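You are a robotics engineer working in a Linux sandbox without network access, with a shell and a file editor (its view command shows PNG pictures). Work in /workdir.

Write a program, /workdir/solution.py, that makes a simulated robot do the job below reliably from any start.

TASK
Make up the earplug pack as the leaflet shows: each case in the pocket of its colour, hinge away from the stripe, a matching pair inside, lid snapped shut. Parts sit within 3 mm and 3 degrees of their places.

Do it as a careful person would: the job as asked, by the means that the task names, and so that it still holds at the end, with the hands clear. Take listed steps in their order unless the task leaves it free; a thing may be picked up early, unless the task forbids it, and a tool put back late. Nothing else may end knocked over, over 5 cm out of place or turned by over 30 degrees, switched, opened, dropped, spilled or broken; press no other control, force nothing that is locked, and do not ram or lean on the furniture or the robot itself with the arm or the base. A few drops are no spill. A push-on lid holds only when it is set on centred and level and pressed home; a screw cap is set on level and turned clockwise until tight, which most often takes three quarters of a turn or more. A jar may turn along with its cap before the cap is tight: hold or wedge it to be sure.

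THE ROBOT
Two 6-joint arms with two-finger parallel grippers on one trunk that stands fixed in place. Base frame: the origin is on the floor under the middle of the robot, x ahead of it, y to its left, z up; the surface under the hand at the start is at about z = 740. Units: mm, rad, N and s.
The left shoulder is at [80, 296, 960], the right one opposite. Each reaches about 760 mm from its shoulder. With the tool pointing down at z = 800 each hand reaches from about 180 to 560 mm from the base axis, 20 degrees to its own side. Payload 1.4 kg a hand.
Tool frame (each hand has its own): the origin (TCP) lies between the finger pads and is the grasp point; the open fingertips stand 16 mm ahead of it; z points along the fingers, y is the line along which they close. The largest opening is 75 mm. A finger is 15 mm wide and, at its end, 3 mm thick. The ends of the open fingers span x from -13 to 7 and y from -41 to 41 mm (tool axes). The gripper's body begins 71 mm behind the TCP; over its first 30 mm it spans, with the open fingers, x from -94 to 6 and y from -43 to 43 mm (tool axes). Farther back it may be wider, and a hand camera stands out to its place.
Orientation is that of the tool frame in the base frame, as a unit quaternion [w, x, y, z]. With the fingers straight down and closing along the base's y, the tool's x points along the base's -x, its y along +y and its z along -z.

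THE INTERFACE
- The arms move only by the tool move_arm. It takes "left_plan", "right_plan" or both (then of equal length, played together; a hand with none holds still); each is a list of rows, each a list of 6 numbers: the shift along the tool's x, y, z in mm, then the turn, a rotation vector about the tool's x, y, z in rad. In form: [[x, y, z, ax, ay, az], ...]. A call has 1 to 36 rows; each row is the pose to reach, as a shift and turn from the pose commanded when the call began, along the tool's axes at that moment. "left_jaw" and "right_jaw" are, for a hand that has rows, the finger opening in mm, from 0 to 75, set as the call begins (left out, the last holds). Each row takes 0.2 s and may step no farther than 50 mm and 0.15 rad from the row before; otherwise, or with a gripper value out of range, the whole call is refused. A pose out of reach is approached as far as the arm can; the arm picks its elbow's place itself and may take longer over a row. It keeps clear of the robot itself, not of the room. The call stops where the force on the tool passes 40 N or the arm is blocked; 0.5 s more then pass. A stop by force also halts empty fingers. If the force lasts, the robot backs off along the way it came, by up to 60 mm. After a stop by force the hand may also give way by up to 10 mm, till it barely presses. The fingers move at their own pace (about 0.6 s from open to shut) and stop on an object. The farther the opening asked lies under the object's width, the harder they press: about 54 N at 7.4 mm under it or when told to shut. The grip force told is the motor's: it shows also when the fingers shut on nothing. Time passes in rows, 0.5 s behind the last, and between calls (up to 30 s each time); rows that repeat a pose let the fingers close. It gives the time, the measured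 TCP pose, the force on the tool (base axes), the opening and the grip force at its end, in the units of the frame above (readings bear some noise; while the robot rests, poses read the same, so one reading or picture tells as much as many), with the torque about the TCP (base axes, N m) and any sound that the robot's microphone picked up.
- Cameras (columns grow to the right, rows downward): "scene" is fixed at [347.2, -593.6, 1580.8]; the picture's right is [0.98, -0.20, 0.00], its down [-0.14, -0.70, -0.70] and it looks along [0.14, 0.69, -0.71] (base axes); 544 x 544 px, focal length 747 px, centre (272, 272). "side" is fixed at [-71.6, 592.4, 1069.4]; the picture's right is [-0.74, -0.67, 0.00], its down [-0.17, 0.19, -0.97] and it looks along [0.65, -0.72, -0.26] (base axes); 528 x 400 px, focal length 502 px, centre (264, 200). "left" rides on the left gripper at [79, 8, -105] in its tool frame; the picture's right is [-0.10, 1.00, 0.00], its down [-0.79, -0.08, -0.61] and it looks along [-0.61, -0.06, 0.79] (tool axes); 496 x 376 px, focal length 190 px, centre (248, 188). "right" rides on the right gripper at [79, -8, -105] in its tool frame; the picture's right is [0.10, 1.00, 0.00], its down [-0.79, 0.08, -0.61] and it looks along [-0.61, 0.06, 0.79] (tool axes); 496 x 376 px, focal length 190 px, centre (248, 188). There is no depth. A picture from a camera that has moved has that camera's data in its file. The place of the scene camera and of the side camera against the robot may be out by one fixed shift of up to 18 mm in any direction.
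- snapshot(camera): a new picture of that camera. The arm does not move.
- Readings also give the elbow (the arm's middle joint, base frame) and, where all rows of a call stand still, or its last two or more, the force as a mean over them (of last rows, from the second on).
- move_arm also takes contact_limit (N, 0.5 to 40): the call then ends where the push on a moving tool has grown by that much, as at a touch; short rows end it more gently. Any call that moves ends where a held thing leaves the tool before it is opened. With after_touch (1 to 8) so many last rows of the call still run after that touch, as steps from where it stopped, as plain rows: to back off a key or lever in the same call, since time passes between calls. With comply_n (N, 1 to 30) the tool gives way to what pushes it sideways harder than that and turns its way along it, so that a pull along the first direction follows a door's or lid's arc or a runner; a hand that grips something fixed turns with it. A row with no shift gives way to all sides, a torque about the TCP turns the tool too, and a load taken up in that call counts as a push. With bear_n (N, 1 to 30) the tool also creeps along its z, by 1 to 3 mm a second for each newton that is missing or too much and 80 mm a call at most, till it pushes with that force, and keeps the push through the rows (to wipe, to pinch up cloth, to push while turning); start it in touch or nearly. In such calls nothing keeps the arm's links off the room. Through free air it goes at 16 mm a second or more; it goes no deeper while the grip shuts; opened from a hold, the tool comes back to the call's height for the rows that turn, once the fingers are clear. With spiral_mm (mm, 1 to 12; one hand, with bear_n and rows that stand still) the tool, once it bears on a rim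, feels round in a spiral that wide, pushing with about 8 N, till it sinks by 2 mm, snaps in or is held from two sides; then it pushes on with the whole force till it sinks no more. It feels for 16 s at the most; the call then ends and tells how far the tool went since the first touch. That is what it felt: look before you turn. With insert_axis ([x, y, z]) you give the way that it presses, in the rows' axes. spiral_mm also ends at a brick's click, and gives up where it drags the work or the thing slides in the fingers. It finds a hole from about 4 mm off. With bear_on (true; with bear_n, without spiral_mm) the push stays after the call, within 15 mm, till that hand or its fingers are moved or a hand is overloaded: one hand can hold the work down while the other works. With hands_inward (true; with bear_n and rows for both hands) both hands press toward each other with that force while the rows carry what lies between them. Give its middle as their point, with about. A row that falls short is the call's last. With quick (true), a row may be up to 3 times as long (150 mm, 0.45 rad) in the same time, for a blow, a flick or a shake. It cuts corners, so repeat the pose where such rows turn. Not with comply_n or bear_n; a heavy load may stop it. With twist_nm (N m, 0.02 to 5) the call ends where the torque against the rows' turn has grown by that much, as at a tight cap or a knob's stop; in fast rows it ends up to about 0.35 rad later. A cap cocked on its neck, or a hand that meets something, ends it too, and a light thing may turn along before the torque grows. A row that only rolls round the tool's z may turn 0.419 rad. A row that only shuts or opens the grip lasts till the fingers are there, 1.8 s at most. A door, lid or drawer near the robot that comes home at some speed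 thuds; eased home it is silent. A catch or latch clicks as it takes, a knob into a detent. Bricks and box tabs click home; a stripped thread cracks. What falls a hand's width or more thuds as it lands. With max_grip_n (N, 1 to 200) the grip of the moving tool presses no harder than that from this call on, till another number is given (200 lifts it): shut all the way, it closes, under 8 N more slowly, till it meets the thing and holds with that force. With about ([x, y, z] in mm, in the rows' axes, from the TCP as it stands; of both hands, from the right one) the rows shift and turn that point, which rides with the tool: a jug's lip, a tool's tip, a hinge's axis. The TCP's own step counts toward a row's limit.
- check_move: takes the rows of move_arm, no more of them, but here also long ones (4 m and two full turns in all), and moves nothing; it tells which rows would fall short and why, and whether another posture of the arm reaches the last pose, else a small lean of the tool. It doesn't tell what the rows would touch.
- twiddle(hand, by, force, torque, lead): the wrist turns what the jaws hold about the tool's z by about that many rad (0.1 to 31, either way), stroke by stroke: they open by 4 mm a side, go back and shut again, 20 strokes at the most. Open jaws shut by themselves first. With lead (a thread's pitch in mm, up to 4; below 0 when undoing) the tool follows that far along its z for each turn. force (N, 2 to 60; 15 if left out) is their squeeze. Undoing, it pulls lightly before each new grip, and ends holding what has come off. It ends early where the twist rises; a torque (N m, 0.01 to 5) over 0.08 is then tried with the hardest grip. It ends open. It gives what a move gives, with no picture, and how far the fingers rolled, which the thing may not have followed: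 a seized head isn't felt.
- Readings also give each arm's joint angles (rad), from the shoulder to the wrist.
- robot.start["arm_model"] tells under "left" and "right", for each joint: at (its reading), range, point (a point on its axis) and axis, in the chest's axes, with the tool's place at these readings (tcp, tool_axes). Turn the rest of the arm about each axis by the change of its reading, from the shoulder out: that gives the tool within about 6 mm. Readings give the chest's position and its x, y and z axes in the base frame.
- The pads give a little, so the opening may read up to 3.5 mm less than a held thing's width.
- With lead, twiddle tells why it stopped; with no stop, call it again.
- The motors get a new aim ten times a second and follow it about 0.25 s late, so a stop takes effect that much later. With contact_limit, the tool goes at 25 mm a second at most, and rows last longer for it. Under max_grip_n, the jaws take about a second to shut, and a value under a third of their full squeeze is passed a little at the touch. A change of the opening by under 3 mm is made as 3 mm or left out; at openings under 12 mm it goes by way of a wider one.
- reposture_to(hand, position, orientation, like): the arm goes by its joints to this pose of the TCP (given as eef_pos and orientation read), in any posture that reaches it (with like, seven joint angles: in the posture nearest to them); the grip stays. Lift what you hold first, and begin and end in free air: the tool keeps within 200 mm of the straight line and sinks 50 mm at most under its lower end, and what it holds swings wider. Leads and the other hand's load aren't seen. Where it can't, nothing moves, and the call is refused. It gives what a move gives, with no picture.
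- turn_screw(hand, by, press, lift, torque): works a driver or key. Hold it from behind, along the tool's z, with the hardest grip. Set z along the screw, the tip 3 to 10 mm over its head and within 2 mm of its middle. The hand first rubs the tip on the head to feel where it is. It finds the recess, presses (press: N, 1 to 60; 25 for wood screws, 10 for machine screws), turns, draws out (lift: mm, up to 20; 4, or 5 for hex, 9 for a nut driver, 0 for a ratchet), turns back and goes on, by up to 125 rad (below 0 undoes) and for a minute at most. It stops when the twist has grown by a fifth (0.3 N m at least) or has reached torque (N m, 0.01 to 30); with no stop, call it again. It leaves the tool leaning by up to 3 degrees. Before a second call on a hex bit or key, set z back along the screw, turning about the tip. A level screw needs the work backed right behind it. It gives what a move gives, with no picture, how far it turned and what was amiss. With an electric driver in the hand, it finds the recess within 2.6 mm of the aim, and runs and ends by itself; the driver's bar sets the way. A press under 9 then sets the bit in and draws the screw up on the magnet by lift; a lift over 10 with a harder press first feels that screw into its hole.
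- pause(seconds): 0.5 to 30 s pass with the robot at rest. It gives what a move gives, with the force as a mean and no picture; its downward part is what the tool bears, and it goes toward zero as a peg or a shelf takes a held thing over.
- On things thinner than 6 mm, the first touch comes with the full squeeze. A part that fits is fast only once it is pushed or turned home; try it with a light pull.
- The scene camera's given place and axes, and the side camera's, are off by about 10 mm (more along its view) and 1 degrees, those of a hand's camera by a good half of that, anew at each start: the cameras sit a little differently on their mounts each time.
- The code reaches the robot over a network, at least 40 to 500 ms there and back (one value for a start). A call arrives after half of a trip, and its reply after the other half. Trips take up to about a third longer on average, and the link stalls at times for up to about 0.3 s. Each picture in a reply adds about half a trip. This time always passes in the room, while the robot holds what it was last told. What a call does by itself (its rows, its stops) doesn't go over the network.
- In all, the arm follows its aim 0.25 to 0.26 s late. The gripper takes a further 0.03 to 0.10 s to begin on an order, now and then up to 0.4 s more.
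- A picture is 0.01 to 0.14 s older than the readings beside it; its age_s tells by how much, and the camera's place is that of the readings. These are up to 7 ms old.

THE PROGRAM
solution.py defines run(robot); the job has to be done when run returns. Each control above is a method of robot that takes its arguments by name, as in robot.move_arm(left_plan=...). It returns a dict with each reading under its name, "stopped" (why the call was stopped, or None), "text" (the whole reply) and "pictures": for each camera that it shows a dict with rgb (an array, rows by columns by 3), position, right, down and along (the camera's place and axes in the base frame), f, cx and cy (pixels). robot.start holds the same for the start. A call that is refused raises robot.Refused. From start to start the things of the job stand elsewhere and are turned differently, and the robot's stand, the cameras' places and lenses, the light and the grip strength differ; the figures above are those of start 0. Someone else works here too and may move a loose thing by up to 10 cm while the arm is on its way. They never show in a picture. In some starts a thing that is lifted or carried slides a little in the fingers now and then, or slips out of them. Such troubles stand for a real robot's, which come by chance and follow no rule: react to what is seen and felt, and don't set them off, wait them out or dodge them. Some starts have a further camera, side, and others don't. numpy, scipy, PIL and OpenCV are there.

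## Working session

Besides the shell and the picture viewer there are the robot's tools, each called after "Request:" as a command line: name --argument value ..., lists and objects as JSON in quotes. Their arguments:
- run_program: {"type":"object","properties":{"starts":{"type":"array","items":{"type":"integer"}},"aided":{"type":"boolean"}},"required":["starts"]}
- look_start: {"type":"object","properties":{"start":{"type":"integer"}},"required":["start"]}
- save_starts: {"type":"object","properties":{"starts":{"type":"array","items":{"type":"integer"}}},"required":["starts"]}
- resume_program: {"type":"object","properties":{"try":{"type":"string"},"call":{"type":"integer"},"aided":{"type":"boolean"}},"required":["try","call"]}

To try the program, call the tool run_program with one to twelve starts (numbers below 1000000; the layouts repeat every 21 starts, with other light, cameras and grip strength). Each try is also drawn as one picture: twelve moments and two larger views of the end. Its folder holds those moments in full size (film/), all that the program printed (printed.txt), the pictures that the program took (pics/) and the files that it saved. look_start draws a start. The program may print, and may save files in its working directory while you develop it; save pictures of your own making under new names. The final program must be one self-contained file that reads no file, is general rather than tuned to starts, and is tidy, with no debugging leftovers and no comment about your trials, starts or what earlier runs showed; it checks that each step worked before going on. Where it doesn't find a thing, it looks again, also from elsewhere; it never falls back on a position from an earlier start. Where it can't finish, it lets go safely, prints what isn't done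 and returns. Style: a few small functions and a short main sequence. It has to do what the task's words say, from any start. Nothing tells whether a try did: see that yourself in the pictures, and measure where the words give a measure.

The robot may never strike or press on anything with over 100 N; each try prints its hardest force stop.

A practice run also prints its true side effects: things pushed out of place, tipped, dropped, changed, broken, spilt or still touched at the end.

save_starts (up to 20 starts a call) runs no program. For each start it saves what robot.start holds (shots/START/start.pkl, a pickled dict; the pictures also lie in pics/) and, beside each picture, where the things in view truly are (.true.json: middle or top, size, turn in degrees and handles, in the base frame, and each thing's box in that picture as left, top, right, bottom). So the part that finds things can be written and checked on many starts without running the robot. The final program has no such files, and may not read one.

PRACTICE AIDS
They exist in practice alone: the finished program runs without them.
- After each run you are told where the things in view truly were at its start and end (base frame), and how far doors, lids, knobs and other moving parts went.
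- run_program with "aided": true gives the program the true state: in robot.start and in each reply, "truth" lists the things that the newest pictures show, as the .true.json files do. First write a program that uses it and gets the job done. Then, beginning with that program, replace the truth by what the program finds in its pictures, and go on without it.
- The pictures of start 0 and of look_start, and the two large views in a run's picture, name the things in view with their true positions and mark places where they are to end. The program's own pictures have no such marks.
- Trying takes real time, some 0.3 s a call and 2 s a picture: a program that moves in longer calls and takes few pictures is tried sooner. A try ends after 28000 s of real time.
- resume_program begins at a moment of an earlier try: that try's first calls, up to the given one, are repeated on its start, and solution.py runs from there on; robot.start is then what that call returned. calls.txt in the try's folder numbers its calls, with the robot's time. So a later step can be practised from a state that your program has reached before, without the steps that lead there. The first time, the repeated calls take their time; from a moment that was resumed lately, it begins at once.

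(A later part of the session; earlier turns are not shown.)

```bash
cd /workdir && cat p7_*.py hooks.py
```

```text
# ---------------------------------------------------------------- the job

PLUG_SLOT = 6.75  # from the middle of a case to each of its plugs
PLUG_DRIFT = flat_pose(-0.5, -0.7, 0, np.radians(0.8))  # how plugs shift and turn while their lid is shut
LAID_OUT = ((0, 9.3, 0), (0, -9.3, 0))  # two plugs on the board, with room for a finger between them
LOOKOUTS = [(x, y, 100) for x in (40, -35, -130) for y in (210, 70, -70, -210)]
RESTING_PLACES = [(-55, 0), (-35, 0), (-35, 84), (-35, -84), (-35, 165), (-35, -165)]


def park(arm):
    if not arm.parked:
        rise(arm)
        arm.go(inverse(arm.board) @ pose((340, 330 * arm.sign, 930), hand_axes(np.radians(10))), pace=25)
        arm.parked = True


def overview(arm, y=130, **options):
    arm.go(inverse(arm.board) @ pose((470, y * arm.sign, 890), hand_axes(np.radians(12))), **options)


def take_turn(arms, arm):
    """Clears the other arm away, and makes sure that this one knows where the board is."""
    for other in arms:
        if other is not arm:
            park(other)
    for y in (130, 210, 50):
        if not arm.sees_board:
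            rise(arm)
            overview(arm, y, opening=45)
            with suppress(Trouble):
                arm.find_mount()
                arm.find_board()
    if not arm.sees_board:
        raise Trouble("the board isn't to be seen")
    return arm


def nearest_first(arms, place):
    return sorted(arms, key=lambda arm: -arm.sign * apply(arm.board, place)[1])


def go_over(arms, place, leans=(12, 20, 28, 35)):
    """Takes fingertips to a place: those of the arm that is out if it can, as steeply as it can."""
    for arm, lean in product(sorted(nearest_first(arms, place), key=lambda arm: arm.parked), leans):
        target = pose(place, hand_axes(np.radians(lean)))
        if arm.reaches(target, 0.62):
            travel(take_turn(arms, arm), target, place[2], opening=14)
            return arm
    raise Trouble("no arm reaches that far")


def survey(arms, arm):
    """Has an arm look over its half of the board."""
    travel(take_turn(arms, arm), pose((-35, 140 * arm.sign, 0), hand_axes(np.radians(16))), 110)
    view = arm.look()
    arm.scene.pocket_ys.update(stripes_in(view))
    for thing in arm.scene.things:
        if thing.lost:
            sight(view, thing, arm.scene)


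def search(arms, thing):
    """Looks for a thing from beside where it last was, then from one place after another."""
    x, y, _ = thing.pose[:3, 3]
    beside = (np.clip(x - 20, -130, 40), y - np.copysign(100, y), 55)
    thing.lost = True
    for place in [beside] + sorted(LOOKOUTS, key=lambda place: np.hypot(place[0] - x, place[1] - y)):
        with suppress(Trouble):
            if sight(go_over(arms, place).look(), thing, arms[0].scene):
                return
    raise Trouble(f"the {thing} isn't to be seen")


def find_pocket(arms, colour):
    for y in POCKET_YS:
        if colour not in arms[0].scene.pocket_ys:
            arms[0].scene.pocket_ys.update(stripes_in(go_over(arms, (-10, y, 70)).look()))
    if colour not in arms[0].scene.pocket_ys:
        raise Trouble(f"the {colour} stripe isn't to be seen")


def resting_place(scene, thing, yaw=0.0):
    """A free place on the board where a thing can be set down and gripped anew."""
    places = [flat_pose(x, y, rest_height(thing.kind, x, y), yaw) for x, y in RESTING_PLACES]
    outline = thing.corners() * {"case": 1, "plug": [1.5, 3, 1], "pair": [1.5, 1.8, 1]}[thing.kind] - [0, 0, 6]
    return max(places, key=lambda place: min(clearance(scene, thing, apply(place, outline)), 7))


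def carriers(arms, choices, start, end, elbow):
    """The arms and grips that reach from one pose of a thing to another, the best first."""
    for grip, arm in product(choices, nearest_first(arms, (start[:3, 3] + end[:3, 3]) / 2)):
        if all(arm.reaches(at_height(place @ grip.pose, z), elbow) for place in (end, start) for z in (5, TRAVEL)):
            yield arm, grip


def plan(arms, thing, goal):
    """An arm and a grip for a thing, and a stop on the way if they can't bring it right to its goal.

    A case that lies askew is rather set down square first, since a pocket needs an exact grip."""
    scene = arms[0].scene
    stops = [resting_place(scene, thing, yaw) for yaw in np.radians([0, 90, -90])]
    askew = thing.kind == "case" and np.any(np.abs(turn_vector(thing.pose)) > [0.03, 0.03, 0.5])
    stops.insert(1 if askew else 0, None)
    demands = ((3, 0.85, True), (3, 0.62, True), (0, 0.45, True), (0, 0.45, False), (-99, 0.45, False))
    for (room, elbow, one_stop), stop in product(demands, stops):
        if stop is None:
            ways = carriers(arms, free_grips(scene, thing, [thing.pose], room), thing.pose, goal, elbow)
        elif not one_stop or any(carriers(arms, free_grips(scene, thing, [stop], room), stop, goal, elbow)):
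            ways = carriers(arms, free_grips(scene, thing, [thing.pose, stop], room, anyhow=True), thing.pose, stop, elbow)
        else:
            ways = []
        for arm, grip in ways:
            return arm, grip, stop
    thing.lost = True
    raise Trouble(f"no arm reaches the {thing}")


def plan_lid(arms, case):
    """An arm and a path for shutting a lid, with the hand as steep as the arm's reach allows."""
    for elbow, lean, arm in product((0.8, 0.6, 0.4), (30, 34, 38, 42, 46), nearest_first(arms, case.pose[:3, 3])):
        path = lid_path(case, np.radians(lean))
        if arm.reaches(at_height(path[0], OVER_LIDS), elbow):
            return take_turn(arms, arm), path
    raise Trouble(f"no arm reaches the lid of the {case}")


def carry(arm, thing, grip, goal, stop):
    """Picks a thing and puts it at its goal or at a stop. If that fails, it is set down on the board."""
    grip = pick(arm, thing, grip)
    try:
        if stop is None:
            put(arm, thing, grip, goal)
        else:
            set_down(arm, thing, grip, stop)
    except Trouble:
        thing.pose, thing.lost = arm.tips @ inverse(grip.pose), not holds(arm, grip)
        if not thing.lost:
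            set_down(arm, thing, grip, resting_place(arm.scene, thing))
        raise


def bring(arms, thing, goal):
    """Brings a thing to goal(), by way of stops on the board where one grip can't do it. Gives the last arm."""
    for _ in range(4):
        if thing.lost or thing.on_lid:
            search(arms, thing)
        if thing.on_lid:
            rock_back(go_over(arms, apply(thing.pose, (8, 0, 55)), (35, 43)), thing)
        arm, grip, stop = plan(arms, thing, goal())
        carry(take_turn(arms, arm), thing, grip, goal, stop)
        if stop is None:
            return arm
    raise Trouble(f"the {thing} can't be turned to fit")


def inspect(arms, case):
    """Looks from two sides whether a case sits in its pocket, and whether its lid is shut."""
    scene = arms[0].scene
    views = [go_over(arms, (10, scene.pocket_ys[case.colour] + aside, 55)).look() for aside in (45, -45)]
    pocket = scene.pocket(case.colour)
    fits = [fit_thing(views, replace(case, pose=pocket, lid=lid), [2, 2, 2, 0.05, 0.05, 0.05, 0.02]) for lid in (0, LID_OPEN)]
    shut = fits[0][1] > fits[1][1] + 0.18
    seen, share = fits[0 if shut else 1]
    limits = [3.5, 2.5, 3.5, 0.08, 0.12, 0.042 if shut else 0.07]
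    case.placed = share > 0.5 and np.all(np.abs(difference(seen.pose, pocket)) < limits)
    on_edge = not case.placed and share > 0.7 and seen.pose[2, 3] > POCKET_FLOOR + 1.5
    case.pose, case.lost = seen.pose if on_edge else pocket, not (case.placed or on_edge)
    if share > 0.5:
        case.lid = 0.0 if shut else LID_OPEN


def count_plugs(arms, colour):
    """Looks into a case, and notes the plugs that lie in it."""
    scene = arms[0].scene
    view, case = go_over(arms, (50, scene.pocket_ys[colour], 55)).look(), scene.cases[colour]
    if fit_lying(view, replace(case, pose=scene.pocket(colour)))[1] < 0.5:
        case.placed, case.lost = False, True
        raise Trouble(f"the {case} has left its pocket")
    ys = plugs_in(view, scene.pocket(colour))
    for number, plug in enumerate(scene.plugs[colour]):
        plug.lost, plug.placed = (plug.lost or plug.placed) and number >= len(ys), number < len(ys)
        if plug.placed:
            plug.pose = scene.pocket(colour) @ pose((0, ys[number], CASE_FLOOR + PLUG_RADIUS))


def place_in_case(scene, colour):
    """Where plugs go in their case: a pair in its middle, a second plug on the side that is free."""
    pocket, first = scene.pocket(colour), scene.plugs[colour][0]
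    taken = (inverse(pocket) @ first.pose)[1, 3]
    y = -np.copysign(np.clip(2 * PLUG_SLOT + 1.5 - abs(taken), PLUG_SLOT, 9), taken) if first.placed else 0
    return pocket @ inverse(PLUG_DRIFT) @ flat_pose(0, y, CASE_FLOOR + PLUG_RADIUS)


def lay_out(arms, plug, spot):
    """Brings a plug to a spot on the board, and looks whether it has stayed there."""
    for leeway in (2.0, 3.0):
        sight(bring(arms, plug, lambda: spot).look(), plug, arms[0].scene)
        miss = np.abs(difference(plug.pose, spot))
        if not plug.lost and miss[0] < leeway and miss[1] < 5.5 and miss[5] < 0.25:
            return
    raise Trouble(f"a {plug} doesn't stay where it is laid")


def pair_up(arms, pair):
    """Lays the two plugs of a colour side by side on the board, to be gripped as one."""
    plugs = arms[0].scene.plugs[pair.colour]
    pair.spots = LAID_OUT
    place = resting_place(arms[0].scene, pair)
    for plug, spot in zip(plugs, LAID_OUT):
        lay_out(arms, plug, place @ pose(spot))
    pair.pose = flat_pose(*np.mean([plug.pose[:3, 3] for plug in plugs], axis=0))
    pair.spots = [plug.pose[:3, 3] - pair.pose[:3, 3] for plug in plugs]
    pair.lost, plugs[0].lost, plugs[1].lost = False, True, True


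def seat_case(arms, colour):
    scene = arms[0].scene
    case = scene.cases[colour]
    if not case.placed:
        find_pocket(arms, colour)
        bring(arms, case, lambda: scene.pocket(colour))
        inspect(arms, case)
        if case.placed and case.lid and scene.plugs[colour][0].placed:
            count_plugs(arms, colour)
    if not case.placed:
        raise Trouble(f"the {case} doesn't sit in its pocket")


def fill_case(arms, colour):
    scene = arms[0].scene
    pair, (first, second) = scene.pairs[colour], scene.plugs[colour]
    seat_case(arms, colour)
    if first.lost or second.lost:
        count_plugs(arms, colour)
    if not second.placed:
        if pair.lost and not first.placed:
            pair_up(arms, pair)
        load = second if first.placed else pair
        bring(arms, load, lambda: place_in_case(scene, colour))
        load.lost = True
        count_plugs(arms, colour)
    if not second.placed:
        raise Trouble(f"the {colour} case lacks a plug")


def shut_case(arms, colour):
    case = arms[0].scene.cases[colour]
    fill_case(arms, colour)
    if case.lid:
        case.pose = arms[0].scene.pocket(colour)
        try:
            shut_lid(*plan_lid(arms, case))
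        finally:
            inspect(arms, case)
    if case.lid or not case.placed:
        raise Trouble(f"the {case} isn't shut in its pocket")


def confirm_case(arms, colour):
    inspect(arms, arms[0].scene.cases[colour])
    shut_case(arms, colour)


def attempt(step, arms, subject, tries=6):
    """Repeats a step until it has worked. Gives what was last amiss if it never does."""
    for _ in range(tries):
        try:
            return step(arms, subject)
        except (Trouble, arms[0].robot.Refused) as trouble:
            amiss = str(trouble)
    return amiss


def run(robot):
    scene = Scene()
    arms = [Arm(robot, "left", scene), Arm(robot, "right", scene)]
    for arm in arms:
        attempt(survey, arms, arm)
    amiss = {}
    for step, colour in product((seat_case, fill_case, shut_case, confirm_case), COLOURS):
        amiss[colour] = attempt(step, arms, colour, 2 if amiss.get(colour) else 6)
    for arm in arms:
        attempt(lambda _, subject: park(subject), arms, arm)
    for colour in COLOURS:
        print(f"The {colour} case is not done: {amiss[colour]}." if amiss[colour] else f"The {colour} case is done.")


# ---------------------------------------------------------------- development hooks
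import pickle, time, traceback, os
np.set_printoptions(precision=1, suppress=True, linewidth=220)
_LOG, _F, _T = [], open("log.txt", "w"), {"n": 0, "truth": None, "calls": 0}
def note(*a): print(*a, file=_F, flush=True)
def _ps(T):
    return f"({T[0,3]:.1f},{T[1,3]:.1f},{T[2,3]:.1f}|r{np.degrees(np.arcsin(T[2,1])):.1f} p{np.degrees(np.arctan2(-T[2,0],abs(T[2,2]))):.1f} y{np.degrees(yaw_of(T)):.1f})"
def _d(e): return f"{e[:3]}{np.degrees(e[3:])}"
_play = Arm.play
def play(self, commands, opening=None, **o):
    q0, t0 = self.joints, self.tips
    try: _play(self, commands, opening, **o)
    finally:
        r = self.reading
        _LOG.append(dict(side=self.side, q0=q0, q=self.joints, cmd=np.array(commands), tips=self.tips, n=_T["calls"], f=r[self.side + "_force"], m=r[self.side + "_wrist_torque"], w=self.opening, text=r["text"][-300:]))
        extra = {k: v for k, v in r.items() if not k.startswith(("left", "right", "chest")) and k not in ("text", "pictures", "clock", "truth", "arm_model") and v}
        note(f" {_T['calls']:3d} {self.side[0]} {len(commands)}r {_ps(self.tips)} dq{((commands[-1]-q0)*1e3).round().astype(int)} miss{((commands[-1]-self.joints)*1e3).round().astype(int)} w{self.opening:.1f} F{np.array(r[self.side+'_force']).round().astype(int)}", extra or "")
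Arm.play = play
class _Robot:
    def __init__(s, r): s.r, s.start, s.Refused = r, r.start, r.Refused
    def __getattr__(s, name):
        def call(**k):
            out = getattr(s.r, name)(**k); _T["calls"] += 1
            if name == "snapshot": _T["truth"] = out.get("truth")
            if name == "pause": note(f" {_T['calls']:3d} pause", out.get("heard") or "")
            return out
        return call
_snap = Arm.snapshot
def snapshot(self):
    v = _snap(self); v.n = _T["calls"]; _T["creep"] = np.linalg.norm(apply(v.camera, self.tool_from_camera) - self.reading[self.side + "_eef_pos"]); return v
Arm.snapshot = snapshot
_fc = fit_camera
def fit_camera(view, tray, root, doubt):
    out = _fc(view, tray, root, doubt); _T["cam"] = f"sh {out[1]:.2f} chi {np.linalg.norm(out[0][:6]):.1f} tray{tray[:2,3]}"; return out
_look = Arm.look
def look(self, *a, **k):
    before = self.tips
    try: v = _look(self, *a, **k)
    except Trouble: note("     look failed", _T.get("cam")); raise
    note(f" {_T['calls']:3d} look {_ps(self.tips)} jump{(self.tips-before)[:3,3]} {_T['cam']} c{_T['creep']:.1f}")
    _LOG.append(dict(look=_T["calls"], side=self.side, camera=v.camera, mount=self.mount, w=self.opening, q=self.joints, tips=self.tips, truth=_T["truth"], clutter=[(t.kind, t.colour, t.pose, t.lid) for t in self.scene.known()], tray=self.scene.tray))
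    return v
Arm.look = look
_ft = fit_thing
def _true(t):
    T = [u for u in (_T["truth"] or {}) if isinstance(u, dict) and u["name"].endswith("plug" if t.kind == "pair" else t.kind)] if not isinstance(_T["truth"], dict) else []
    B = [u for u in (_T["truth"] or []) if u["name"] == "earplug board"]
    if B: _T["board"] = np.array(B[0]["centre"])
    if not T or "board" not in _T: return ""
    T = sorted(T, key=lambda u: np.linalg.norm(u["centre"] - _T["board"] - t.pose[:3, 3])); u = T[0]
    if t.kind == "pair": return "TRUE " + " ".join(f"{u['centre'] - _T['board']} t{u['tilt']} y{u['yaw'] + 90:.0f}" for u in T[:2])
    return f"TRUE {u['centre'] - _T['board'] - [0, 0, 5.2 * (t.kind == 'case')]} t{u['tilt']} y{u['yaw'] + 90:.0f}"
def fit_thing(views, thing, spread):
    t, share = _ft(views, thing, spread); view = views[-1]
    if not _T.get("quiet"):
        note(f"       {t} {_ps(t.pose)} d{(t.pose-thing.pose)[:3,3]} lid {np.degrees(t.lid):.0f} sh {share:.2f} ov {overlap(view, t):.2f}", _true(t))
        _LOG.append(dict(fit=getattr(view, "n", 0), camera=view.camera, thing=(t.kind, t.colour, t.pose, t.lid, False, False, False, t.spots), was=thing.pose))
    return t, share
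_st = candidates
def candidates(*a):
    _T["quiet"] = True; out = _st(*a); _T["quiet"] = False
    for t, m in sorted(out, key=lambda f: -f[1])[:1] + sorted((f for f in out if f[0].on_lid), key=lambda f: -f[1])[:1]: note(f"       spot {t} {_ps(t.pose)} {m:.2f}", "ON LID" if t.on_lid else "")
    return out
def _trace(name):
    f = globals().get(name)
    def g(*a, **k):
        note(name.upper(), *[getattr(x, "side", None) or (_ps(x) if isinstance(x, np.ndarray) and x.shape == (4, 4) else str(x)) for x in a if isinstance(x, (Arm, Thing, str, np.ndarray))])
        try: return f(*a, **k)
        except Trouble as e:
            if not hasattr(e, "told"): note("TROUBLE in", name, e); e.told = 1
            raise
    g.nm = name
    if f: globals()[name] = g
for _n in "pick put pair_up let_go rock_back set_down search plan_lid inspect survey seat_case fill_case shut_case confirm_case".split(): _trace(_n)
def tr(arm, case, tag):
    T = _T["truth"]
    if not T or "board" not in _T: return
    b = _T["board"]
    lid = [u for u in T if u["name"] == case.colour + " case lid"]
    cs = [u for u in T if u["name"] == "tinted case"]
    c = min(cs, key=lambda u: np.linalg.norm(u["centre"] - b - case.pose[:3, 3]))
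    t = ([u for u in T if u["name"] == "pack tray"] + [dict(centre=b, yaw=-90)])[0]
    ps = [u for u in T if u["name"] == "silicone plug" and np.abs(np.subtract(u["centre"], c["centre"])).max() < 25]
    f = (inverse(case.pose) @ arm.tips)[:3, 3]
    note("  TR", tag, case.colour, "f", f, "lid", lid[0]["now"] if lid else None, "case", c["centre"] - b, c["yaw"] + 90, c["tilt"], "tray", (t["centre"] - b)[:2], t["yaw"] + 90, *[f"P{np.subtract(u['centre'], c['centre'])}{u['yaw'] + 90:.0f},{u['tilt']}" for u in ps])
    return lid[0]["now"] if lid else None, c["tilt"], c["centre"][2] - b[2]
def checkpoint(arms):
    state = [{k: v for k, v in vars(a).items() if k not in ("robot", "scene", "chain")} for a in arms]
    sc = arms[0].scene
    pickle.dump((state, [vars(a.chain) for a in arms], [vars(t) for t in sc.things], sc.pocket_ys, sc.tray), open(f"state{_T['calls']}.pkl", "wb"))
    note("CHECKPOINT", _T["calls"])
def restore(robot, path):
    state, chains, things, ys, tray = pickle.load(open(path, "rb"))
    scene = Scene(); scene.pocket_ys, scene.tray = ys, tray; arms = []
    for t, v in zip(scene.things, things): vars(t).update(v)
    for s, c in zip(state, chains):
        a = Arm.__new__(Arm); vars(a).update(s); a.robot, a.scene, a.chain = robot, scene, Chain.__new__(Chain); vars(a.chain).update(c); arms.append(a)
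    return arms
_fm = fit_mount
def fit_mount(*a):
    out = _fm(*a); note("  mount share", round(out[1], 2), _d(difference(out[0], a[0]))); return out
_pi = plugs_in
def plugs_in(*a):
    out = _pi(*a); note("  PLUGS", np.array(out)); return out
_at = attempt
def attempt(step, arms, subject, *a):
    out = _at(step, arms, subject, *a)
    if isinstance(subject, str):
        tr(arms[0], arms[0].scene.cases[subject], getattr(step, "nm", "")); checkpoint(arms)
    return out
_run = run
def run(robot):
    try: _run(_Robot(robot))
    except Exception: note(traceback.format_exc()); print(traceback.format_exc()[-300:])
    finally: pickle.dump(_LOG, open("log.pkl", "wb"))
```

```bash
cd /workdir; cat t74.py; cat sm.py; cat lg.sh
```

```text
"""upright against on-lid scores, by kind of view"""
from show import *
from multiprocessing import Pool
import re
def job(run):
    L=load(run);out=[];lines=open(f'runs/{run}/log.txt').read().split('\n')
    try: B=[np.array(u['centre']) for d in L for u in d.get('truth') or [] if u['name']=='earplug board'][0]
    except IndexError: return out
    todo=[]
    for i,l in enumerate(lines):
        w=l.split()
        if w and w[0] in('PICK','SEARCH') and w[-1]=='case':
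            n=next((int(x.split()[0]) for x in lines[i+1:i+12] if ' look (' in x),None)
            if n: todo.append((w[0],w[-2],n))
        if w and w[0]=='SURVEY':
            ns=[int(x.split()[0]) for x in lines[i+1:i+14] if ' look (' in x]
            if len(ns)>1: todo+=[('SURVEY',c,ns[1]) for c in (('red','green') if w[1]=='left' else ('blue','yellow'))]
    for kind,c,n in todo:
        try: v,d=getview(run,n,L)
        except Exception: continue
        F=candidates(v,Thing('case',c,pose(),on_lid=True))
        up=max([f for f in F if not f[0].on_lid],key=lambda f:f[1],default=None);on=max([f for f in F if f[0].on_lid],key=lambda f:f[1],default=None)
        if not up or not on: continue
        best=max(up,on,key=lambda f:f[1])[0];mid=apply(best.pose,(18,0,0))
        T=[u for u in d['truth'] if u['name']=='tinted case']
        if not T: continue
        u=min(T,key=lambda u:np.linalg.norm((u['centre']-B)[:2]-mid[:2]))
        if np.linalg.norm((u['centre']-B)[:2]-mid[:2])>30: continue
        out.append((run,n,kind,c,u['tilt'],u['yaw']+90,up[1],on[1],np.degrees(yaw_of(up[0].pose)),np.degrees(yaw_of(on[0].pose)),*(u['centre']-B)[:2]))
    return out
R=sum(Pool(2).map(job,[r[5:] for p in sys.argv[1:] for r in sorted(glob.glob(f'runs/{p}*'))]),[])
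pickle.dump(R,open('onlid.pkl','wb'))
for kind in('SURVEY','PICK','SEARCH'):
    for name,f in(('upright',lambda r:r[4]<4),('tipped',lambda r:r[4]>28)):
        D=np.array([r[7]-r[6] for r in R if r[2]==kind and f(r)])
        if len(D): print(kind,name,len(D),'on-up percentiles',np.percentile(D,[0,5,25,50,75,95,100]).round(2).tolist())
"""short summary of runs: python sm.py 017"""
import sys,glob,re
for f in sorted(glob.glob(f'/workdir/runs/{sys.argv[1]}*/log.txt')):
    t=open(f).read().split('\n');n=0;o=[]
    for l in t:
        m=re.match(r' *(\d+) ',l)
        if m: n=m.group(1)
        if l.startswith('TROUBLE in'): o.append(f'{n}:{l[11:][:110]}')
        if 'Error' in l or 'Refused' in l: o.append(l[:100])
    print(f.split('/')[-2],n,'calls');[print('    ',x) for x in o]
#!/bin/sh
# lg.sh RUN from to : log between two call numbers, short form
awk -v a=$2 -v b=$3 '/^ *[0-9]+ /{n=$1} n>=a&&n<=b' runs/$1/log.txt | grep -v "${4:-^ *[0-9]* look}" | sed 's/ dq\[.*miss\[[^]]*\]//; s/ lid 14[0-9]//' | cut -c1-140
```

```bash
cd /workdir && ./lg.sh 052_start1113 150 300 xxxx | cut -c1-190 | head -150
```

```text
 150 r 18r (-144.6,-408.7,179.6|r-0.3 p9.9 y3.0) w14.3 F[-1  0  0] 
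PICK left red plug
 151 l 15r (-75.0,156.9,45.4|r-0.0 p28.0 y0.1) w21.3 F[0 0 1] 
 152 look (-72.0,157.6,47.4|r-0.1 p28.4 y0.4) jump[3.1 0.7 2. ] sh 0.82 chi 2.3 tray[-0.  -0.1] c0.9
       red plug (-71.5,155.9,14.5|r0.0 p0.0 y-0.1) d[ 0.8 -0.1  0. ] sh 0.94 ov 0.79 TRUE [-72. 156.  15.] t0 y0
       red plug (-74.9,155.9,14.5|r-0.0 p-0.0 y-178.7) d[-3.5 -0.   0. ] sh 0.72 ov 0.67 TRUE [-72. 156.  15.] t0 y0
 153 l 9r (-74.0,155.9,14.9|r-0.2 p28.1 y0.0) w21.3 F[0 0 0] 
 154 look (-73.7,155.7,15.2|r-0.1 p28.1 y-0.0) jump[ 0.3 -0.2  0.3] sh 0.77 chi 2.0 tray[ 0.  -0.1] c0.7
 155 l 6r (-74.7,155.9,13.5|r-0.0 p27.8 y-0.0) w21.3 F[-1  0  0] 
 156 look (-74.8,155.9,13.3|r-0.0 p27.8 y-0.0) jump[-0.1 -0.  -0.2] sh 0.79 chi 1.3 tray[ 0.1 -0.1] c1.0
 157 l 6r (-74.8,155.9,13.3|r-0.0 p27.8 y-0.0) w10.5 F[-1 -1  0] 
PUT left red plug
 158 l 8r (-74.3,155.6,43.9|r0.0 p27.6 y-0.0) w10.5 F[1 0 0] 
 159 l 12r (-54.7,7.0,45.0|r-0.6 p29.0 y-0.2) w10.5 F[-2  1  1] 
 160 look (-55.0,8.3,44.3|r-0.7 p28.7 y-0.1) jump[-0.3  1.3 -0.8] sh 0.84 chi 2.0 tray[ 0.1 -0.1] c0.8
       red plug (-51.7,8.3,46.0|r-0.7 p-0.6 y-0.1) d[ 0.  -0.   0.4] sh 0.96 ov 0.59 TRUE [-52.   9.  46.] t1 y0
 161 l 8r (-54.3,6.3,14.7|r-0.6 p29.4 y-0.1) w10.5 F[1 0 0] 
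 162 look (-54.1,6.1,14.9|r-0.6 p29.4 y-0.2) jump[ 0.2 -0.2  0.2] sh 0.80 chi 1.5 tray[ 0.2 -0.1] c0.9
       red plug (-50.8,6.2,16.9|r-0.6 p-1.6 y-0.2) d[-0.   0.   0.7] sh 0.75 ov 0.58 TRUE [-51.   7.  17.] t2 y0
 163 l 8r (-59.1,8.9,3.6|r0.1 p28.0 y-0.2) w10.5 F[0 0 0] 
 164 look (-58.6,8.8,4.3|r0.1 p28.1 y-0.2) jump[ 0.5 -0.1  0.7] sh 0.81 chi 1.6 tray[ 0.3 -0.1] c1.0
       red plug (-55.3,8.9,5.7|r0.1 p-0.2 y-0.2) d[0.  0.1 0.2] sh 0.96 ov 0.63 TRUE [-56.   9.   6.] t0 y0
LET_GO left red plug (-55.0,9.3,5.5|r0.0 p-0.0 y-0.0)
 165 l 3r (-58.6,8.8,4.3|r0.1 p28.1 y-0.2) w13.6 F[ 0 -1  1] 
 166 l 7r (-55.1,7.0,11.9|r-0.4 p29.0 y-0.2) w13.6 F[ 0  1 -1] 
 167 l 8r (-55.0,7.2,44.4|r-0.5 p29.1 y-0.2) w13.6 F[0 0 0] 
 168 look (-55.7,7.0,43.8|r-0.5 p29.1 y-0.2) jump[-0.7 -0.1 -0.6] sh 0.84 chi 0.5 tray[ 0.3 -0.1] c0.5
       red plug (-54.9,9.1,5.5|r0.0 p0.0 y-0.3) d[ 0.1 -0.2 -0. ] sh 0.97 ov 0.77 TRUE [-56.   9.   6.] t0 y0
       red plug (-58.3,9.1,5.6|r0.0 p-0.0 y177.8) d[-3.4  0.   0. ] sh 0.75 ov 0.75 TRUE [-56.   9.   6.] t0 y0
PICK left red plug
 169 l 10r (-75.0,-107.9,44.7|r0.0 p28.1 y-1.3) w20.6 F[0 0 0] 
 170 look (-75.7,-108.4,44.2|r0.0 p28.0 y-1.4) jump[-0.7 -0.5 -0.5] sh 0.84 chi 1.4 tray[ 0.4 -0. ] c1.1
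       red plug (-71.7,-108.0,14.5|r0.0 p-0.0 y-0.0) d[ 0.4 -0.1  0. ] sh 1.00 ov 0.77 TRUE [ -72. -108.   15.] t0 y0
       red plug (-75.3,-108.0,14.5|r-0.0 p-0.0 y-178.3) d[-3.6 -0.1 -0. ] sh 0.71 ov 0.69 TRUE [ -72. -108.   15.] t0 y0
 171 l 8r (-75.2,-107.9,14.2|r0.1 p28.2 y-0.0) w20.6 F[-1  2  0] 
 172 look (-74.3,-107.9,15.0|r0.1 p28.2 y-0.1) jump[ 0.9 -0.   0.8] sh 0.81 chi 1.4 tray[ 0.3 -0. ] c0.8
 173 l 6r (-73.9,-108.1,14.5|r-1.0 p27.3 y-0.1) w20.6 F[-1  1  0] 
 174 look (-74.3,-107.9,14.4|r-0.9 p27.3 y-0.1) jump[-0.5  0.1 -0.1] sh 0.81 chi 0.8 tray[ 0.3 -0.1] c0.8
 175 l 6r (-74.2,-107.8,14.4|r-0.8 p27.4 y-0.1) w10.5 F[0 0 0] 
PUT left red plug
 176 l 8r (-73.9,-108.9,45.9|r-0.9 p27.4 y-0.2) w10.5 F[1 0 1] 
 177 l 9r (-53.5,-12.6,45.4|r-0.9 p28.3 y-0.0) w10.5 F[ 1 -1  1] 
 178 look (-53.6,-12.3,44.8|r-0.9 p28.3 y0.0) jump[-0.   0.3 -0.5] sh 0.85 chi 0.6 tray[ 0.3 -0.1] c0.7
       red plug (-50.9,-12.2,45.4|r-0.9 p-0.9 y0.0) d[0.  0.  0.4] sh 0.80 ov 0.54 TRUE [-51. -12.  45.] t1 y0
 179 l 8r (-54.0,-11.3,15.4|r-0.6 p28.4 y0.0) w10.5 F[ 2 -1  1] 
 180 look (-53.5,-11.9,16.6|r-0.7 p28.4 y0.0) jump[ 0.4 -0.6  1.1] sh 0.85 chi 1.3 tray[ 0.3 -0.1] c0.7
       red plug (-50.9,-11.8,17.5|r-0.7 p-1.0 y0.0) d[-0.   0.1  0.8] sh 0.68 ov 0.58 TRUE [-51. -12.  17.] t1 y0
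 181 l 8r (-57.7,-9.0,5.5|r0.2 p27.2 y0.1) w10.5 F[0 2 1] 
 182 look (-58.0,-9.0,5.5|r0.1 p27.1 y0.1) jump[-0.3 -0.   0. ] sh 0.84 chi 1.2 tray[ 0.3 -0.1] c0.8
       red plug (-55.4,-8.9,6.0|r0.1 p0.2 y0.1) d[0.  0.  0.4] sh 0.92 ov 0.58 TRUE [-55.  -9.   6.] t1 y0
LET_GO left red plug (-55.0,-9.3,5.5|r0.0 p-0.0 y-0.0)
 183 l 3r (-58.0,-9.0,5.5|r0.1 p27.1 y0.1) w13.6 F[0 0 0] 
 184 l 7r (-55.9,-11.6,12.3|r-0.4 p27.9 y-0.1) w13.6 F[-1  1  0] 
 185 l 8r (-55.6,-11.0,44.6|r-0.3 p27.9 y-0.0) w13.6 F[0 1 0] 
 186 look (-55.7,-10.6,43.4|r-0.2 p27.8 y-0.0) jump[-0.1  0.4 -1.2] sh 0.85 chi 1.0 tray[ 0.4 -0.1] c1.0
       red plug (-54.7,-9.0,5.5|r0.0 p0.0 y-0.1) d[ 0.3  0.3 -0. ] sh 0.97 ov 0.73 TRUE [-55.  -9.   6.] t0 y0
       red plug (-57.9,-9.1,5.6|r0.0 p-0.0 y175.0) d[-3.2 -0.1  0. ] sh 0.75 ov 0.70 TRUE [-55.  -9.   6.] t0 y0
PICK left red pair
 187 l 6r (-57.4,0.0,44.4|r-0.2 p28.0 y-0.2) w38.5 F[ 2 -1  0] 
 188 look (-57.4,-0.5,45.0|r-0.3 p28.0 y-0.2) jump[-0.  -0.5  0.7] sh 0.86 chi 0.6 tray[ 0.4 -0.1] c0.6
       red pair (-54.8,0.2,5.5|r0.0 p0.0 y-0.8) d[ 0.   0.2 -0. ] sh 0.47 ov 0.36 TRUE [-55.  -9.   6.] t0 y0 [-48.  55.   6.] t0 y-24
       spot red pair (-54.8,-17.9,5.5|r-0.0 p0.0 y-0.8) 0.43 
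TROUBLE in pick the red pair isn't where it was
FILL_CASE red
SEAT_CASE red
 189 l 11r (52.0,83.2,54.0|r0.0 p12.2 y0.1) w14.7 F[4 0 2] 
 190 look (51.1,84.3,52.6|r0.2 p12.0 y0.2) jump[-0.9  1.1 -1.4] sh 0.96 chi 1.8 tray[ 0.4 -0.1] c0.6
       red case (34.8,83.4,3.5|r-0.0 p0.0 y-0.8) d[-0.9  1.  -0. ] sh 0.76 ov 0.80 TRUE [34.  83.   3.8] t0 y0
  PLUGS []
PAIR_UP red pair
SEARCH red plug
 191 l 15r (-75.9,-90.7,56.1|r0.0 p11.9 y-0.2) w14.7 F[-4  3  0] 
 192 look (-74.4,-90.6,56.6|r0.0 p12.1 y-0.2) jump[1.5 0.2 0.5] sh 0.94 chi 1.4 tray[ 0.4 -0. ] c0.6
       spot red plug (-54.8,-8.8,5.5|r-0.0 p0.0 y2.3) 0.91 
       red plug (-57.6,-9.0,5.6|r-0.0 p-0.0 y-175.8) d[-2.8 -0.1  0. ] sh 0.82 ov 0.71 TRUE [-55.  -9.   6.] t0 y0
PICK left red plug
 193 l 10r (-57.6,-9.5,45.8|r-0.1 p28.2 y2.3) w20.6 F[-2  2  0] 
 194 look (-58.7,-10.7,46.0|r-0.2 p28.0 y2.2) jump[-1.1 -1.2  0.2] sh 0.85 chi 1.0 tray[0.2 0. ] c0.9
       red plug (-54.6,-8.8,5.5|r-0.0 p0.0 y0.2) d[ 0.2  0.  -0. ] sh 0.97 ov 0.70 TRUE [-55.  -9.   6.] t0 y0
       red plug (-57.8,-8.7,5.6|r0.0 p-0.0 y179.6) d[-3.2  0.1  0. ] sh 0.69 ov 0.69 TRUE [-55.  -9.   6.] t0 y0
 195 l 10r (-57.0,-9.6,7.6|r0.1 p28.1 y0.2) w20.6 F[ 0 -1  0] 
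 196 look (-56.9,-9.6,8.1|r0.2 p28.1 y0.1) jump[0.1 0.1 0.4] sh 0.83 chi 1.2 tray[0.3 0. ] c1.1
 197 l 6r (-58.8,-9.6,4.2|r0.3 p27.6 y0.4) w20.6 F[0 1 0] 
 198 look (-58.3,-9.1,4.7|r0.2 p27.7 y0.5) jump[0.5 0.5 0.5] sh 0.82 chi 1.5 tray[0.3 0. ] c0.7
 199 l 6r (-58.3,-9.1,4.7|r0.2 p27.7 y0.5) w10.1 F[0 0 0] 
PUT left red plug
 200 l 9r (-59.0,-8.6,44.2|r0.3 p27.4 y0.6) w10.1 F[ 1 -1  0] 
 201 l 6r (-54.2,7.2,44.9|r-0.6 p28.7 y0.2) w10.1 F[ 2 -2  1] 
 202 look (-54.6,6.4,44.4|r-0.6 p28.7 y0.1) jump[-0.4 -0.8 -0.5] sh 0.84 chi 0.9 tray[0.4 0. ] c1.0
       red plug (-50.9,6.4,45.6|r-0.6 p-0.8 y0.1) d[ 0.  -0.   0.3] sh 1.00 ov 0.58 TRUE [-52.   7.  46.] t1 y0
 203 l 8r (-56.6,7.4,14.3|r-0.5 p28.7 y-0.0) w10.1 F[-2  1  0] 
 204 look (-56.4,7.4,15.0|r-0.5 p28.8 y0.1) jump[0.2 0.  0.7] sh 0.86 chi 1.0 tray[0.4 0.1] c0.7
       red plug (-52.6,7.5,16.4|r-0.5 p-1.0 y0.1) d[-0.   0.1  0.5] sh 0.90 ov 0.60 TRUE [-54.   8.  16.] t1 y0
 205 l 6r (-55.9,7.4,13.7|r-0.4 p28.8 y-0.2) w10.1 F[-1  1  0] 
 206 look (-55.9,7.4,13.8|r-0.4 p28.8 y-0.2) jump[ 0.  -0.   0.1] sh 0.84 chi 0.8 tray[0.4 0.1] c1.0
       red plug (-52.2,7.4,15.2|r-0.4 p-1.1 y-0.2) d[-0.   0.1  0.5] sh 0.86 ov 0.59 TRUE [-53.   8.  15.] t1 y-1
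 207 l 8r (-59.8,8.9,5.1|r0.2 p27.8 y-0.3) w10.1 F[0 0 0] 
 208 look (-59.7,9.5,4.9|r0.2 p27.7 y-0.2) jump[ 0.1  0.6 -0.2] sh 0.81 chi 1.0 tray[0.4 0.1] c0.7
       red plug (-55.9,9.6,6.0|r0.2 p-0.0 y-0.2) d[0.  0.1 0.2] sh 1.00 ov 0.62 TRUE [-57.  10.   6.] t0 y-1
LET_GO left red plug (-55.0,9.3,5.5|r0.0 p-0.0 y-0.0)
 209 l 3r (-59.7,9.5,4.9|r0.2 p27.7 y-0.2) w14.3 F[0 0 0] 
 210 l 7r (-56.4,7.4,13.2|r-0.4 p28.7 y-0.3) w14.3 F[ 0  0 -1] 
 211 l 8r (-56.4,7.0,44.4|r-0.4 p28.6 y-0.3) w14.3 F[ 0 -1  0] 
 212 look (-56.1,7.3,44.4|r-0.3 p28.7 y-0.2) jump[ 0.3  0.4 -0. ] sh 0.84 chi 1.0 tray[0.5 0.1] c1.0
       red plug (-55.8,9.5,5.5|r0.0 p0.0 y-0.6) d[-0.8  0.2 -0. ] sh 1.00 ov 0.79 TRUE [-57.  10.   6.] t0 y-1
       red plug (-59.1,9.6,5.6|r0.0 p-0.0 y175.8) d[-3.3  0.2  0. ] sh 0.72 ov 0.74 TRUE [-57.  10.   6.] t0 y-1
SEARCH red plug
 213 l 10r (-75.9,90.9,54.6|r-0.1 p11.8 y0.3) w14.3 F[-2  0  0] 
 214 look (-76.0,90.6,54.1|r0.1 p11.9 y0.2) jump[-0.1 -0.2 -0.4] sh 0.94 chi 1.6 tray[0.4 0.1] c0.9
       spot red plug (-47.8,55.1,5.6|r-0.0 p0.0 y-22.8) 0.51 
       red plug (-50.5,56.6,5.6|r0.0 p-0.0 y153.5) d[-2.7  1.5  0. ] sh 0.50 ov 0.34 TRUE [-48.  55.   6.] t0 y-24
 215 l 13r (-35.6,-69.4,99.6|r0.2 p11.9 y-0.0) w14.3 F[ 2 -2  2] 
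 216 look (-36.5,-68.9,98.4|r0.3 p11.7 y-0.0) jump[-0.9  0.5 -1.2] sh 0.97 chi 2.0 tray[ 0.3 -0. ] c0.5
       spot red plug (-47.4,54.8,5.5|r0.0 p-0.0 y-24.8) 0.88 
       red plug (-48.5,55.7,5.5|r-0.0 p0.0 y154.6) d[-1.1  0.9 -0. ] sh 0.72 ov 0.68 TRUE [-48.  55.   6.] t0 y-24
PICK left red plug
 217 l 15r (-49.3,54.7,46.1|r-0.1 p28.1 y-24.9) w21.3 F[ 1 -1  0] 
 218 look (-49.3,53.7,46.3|r-0.1 p28.2 y-25.0) jump[ 0.  -1.1  0.2] sh 0.88 chi 1.7 tray[-0. -0.] c1.4
       red plug (-47.6,55.1,5.5|r0.0 p-0.0 y-23.9) d[-0.2  0.3 -0. ] sh 0.62 ov 0.33 TRUE [-48.  55.   6.] t0 y-24
       spot red plug (-50.8,57.1,5.5|r-0.0 p0.0 y153.5) 0.55 
       red plug (-47.7,55.0,5.6|r0.0 p-0.0 y-23.8) d[ 3.1 -2.1  0. ] sh 0.59 ov 0.33 TRUE [-48.  55.   6.] t0 y-24
TROUBLE in pick the red plug isn't where it was
FILL_CASE red
SEAT_CASE red
 219 l 15r (49.0,82.2,53.9|r0.0 p11.7 y-0.0) w15.4 F[-5  2 -1] 
 220 look (48.6,81.9,53.6|r0.0 p11.6 y-0.0) jump[-0.3 -0.2 -0.3] sh 0.96 chi 1.4 tray[ 0.1 -0.1] c0.8
       red case (35.1,83.4,3.5|r0.0 p0.0 y-1.0) d[-0.5  1.1 -0. ] sh 0.75 ov 0.81 TRUE [34.  83.   3.8] t0 y0
  PLUGS []
PAIR_UP red pair
PICK left red plug
 221 l 11r (-59.4,9.1,44.0|r-0.2 p28.0 y-0.9) w21.3 F[0 0 0] 
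 222 look (-58.2,10.1,45.1|r-0.3 p28.0 y-0.7) jump[1.2 1.  1. ] sh 0.83 chi 1.3 tray[ 0.2 -0. ] c0.9
       red plug (-55.9,9.6,5.6|r0.0 p0.0 y-1.1) d[-0.1  0.1  0. ] sh 0.97 ov 0.70 TRUE [-57.  10.   6.] t0 y-1
       red plug (-59.1,9.5,5.6|r-0.0 p-0.0 y179.6) d[-3.2 -0.1  0. ] sh 0.75 ov 0.68 TRUE [-57.  10.   6.] t0 y-1
 223 l 9r (-59.3,10.5,6.2|r0.1 p28.0 y-1.2) w21.3 F[0 0 0] 
 224 look (-58.9,10.4,6.8|r-0.0 p28.0 y-1.2) jump[ 0.4 -0.1  0.6] sh 0.84 chi 1.8 tray[ 0.3 -0. ] c0.8
 225 l 6r (-57.4,9.4,6.1|r-0.4 p28.2 y-0.9) w21.3 F[-2  0  0] 
 226 look (-58.1,9.7,5.7|r-0.3 p28.1 y-0.9) jump[-0.7  0.4 -0.4] sh 0.82 chi 1.1 tray[0.4 0. ] c0.9
 227 l 6r (-59.0,9.2,5.5|r-0.4 p27.9 y-1.1) w21.3 F[ 2  0 -1] 
 228 look (-58.8,8.8,5.7|r-0.5 p27.9 y-1.1) jump[ 0.2 -0.4  0.2] sh 0.82 chi 0.8 tray[0.4 0. ] c0.9
 229 l 6r (-58.8,8.8,5.7|r-0.5 p27.9 y-1.1) w10.5 F[0 0 1] 
PUT left red plug
 230 l 8r (-59.1,9.7,44.6|r-0.6 p28.2 y-1.1) w10.5 F[-1  1 -2] 
 231 l 9r (-33.3,91.3,44.3|r-0.6 p29.3 y-0.1) w10.5 F[1 0 0] 
 232 look (-33.8,91.6,43.1|r-0.5 p29.2 y0.0) jump[-0.6  0.3 -1.2] sh 0.82 chi 1.5 tray[0.4 0.1] c0.8
       red plug (-31.0,91.7,43.7|r-0.5 p-1.2 y0.0) d[-0.   0.   0.7] sh 0.42 ov 0.39 TRUE [-32.  92.  44.] t1 y0
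 233 l 8r (-34.4,92.0,15.4|r-0.4 p29.0 y0.0) w10.5 F[0 0 0] 
 234 look (-33.4,91.5,16.6|r-0.5 p29.2 y-0.0) jump[ 1.  -0.5  1.2] sh 0.80 chi 1.1 tray[0.3 0. ] c0.5
       red plug (-30.6,91.6,17.3|r-0.5 p-1.3 y-0.0) d[-0.   0.1  0.7] sh 0.72 ov 0.59 TRUE [-32.  92.  17.] t1 y0
 235 l 8r (-37.9,93.2,6.0|r0.0 p27.8 y0.0) w10.5 F[0 0 0] 
```

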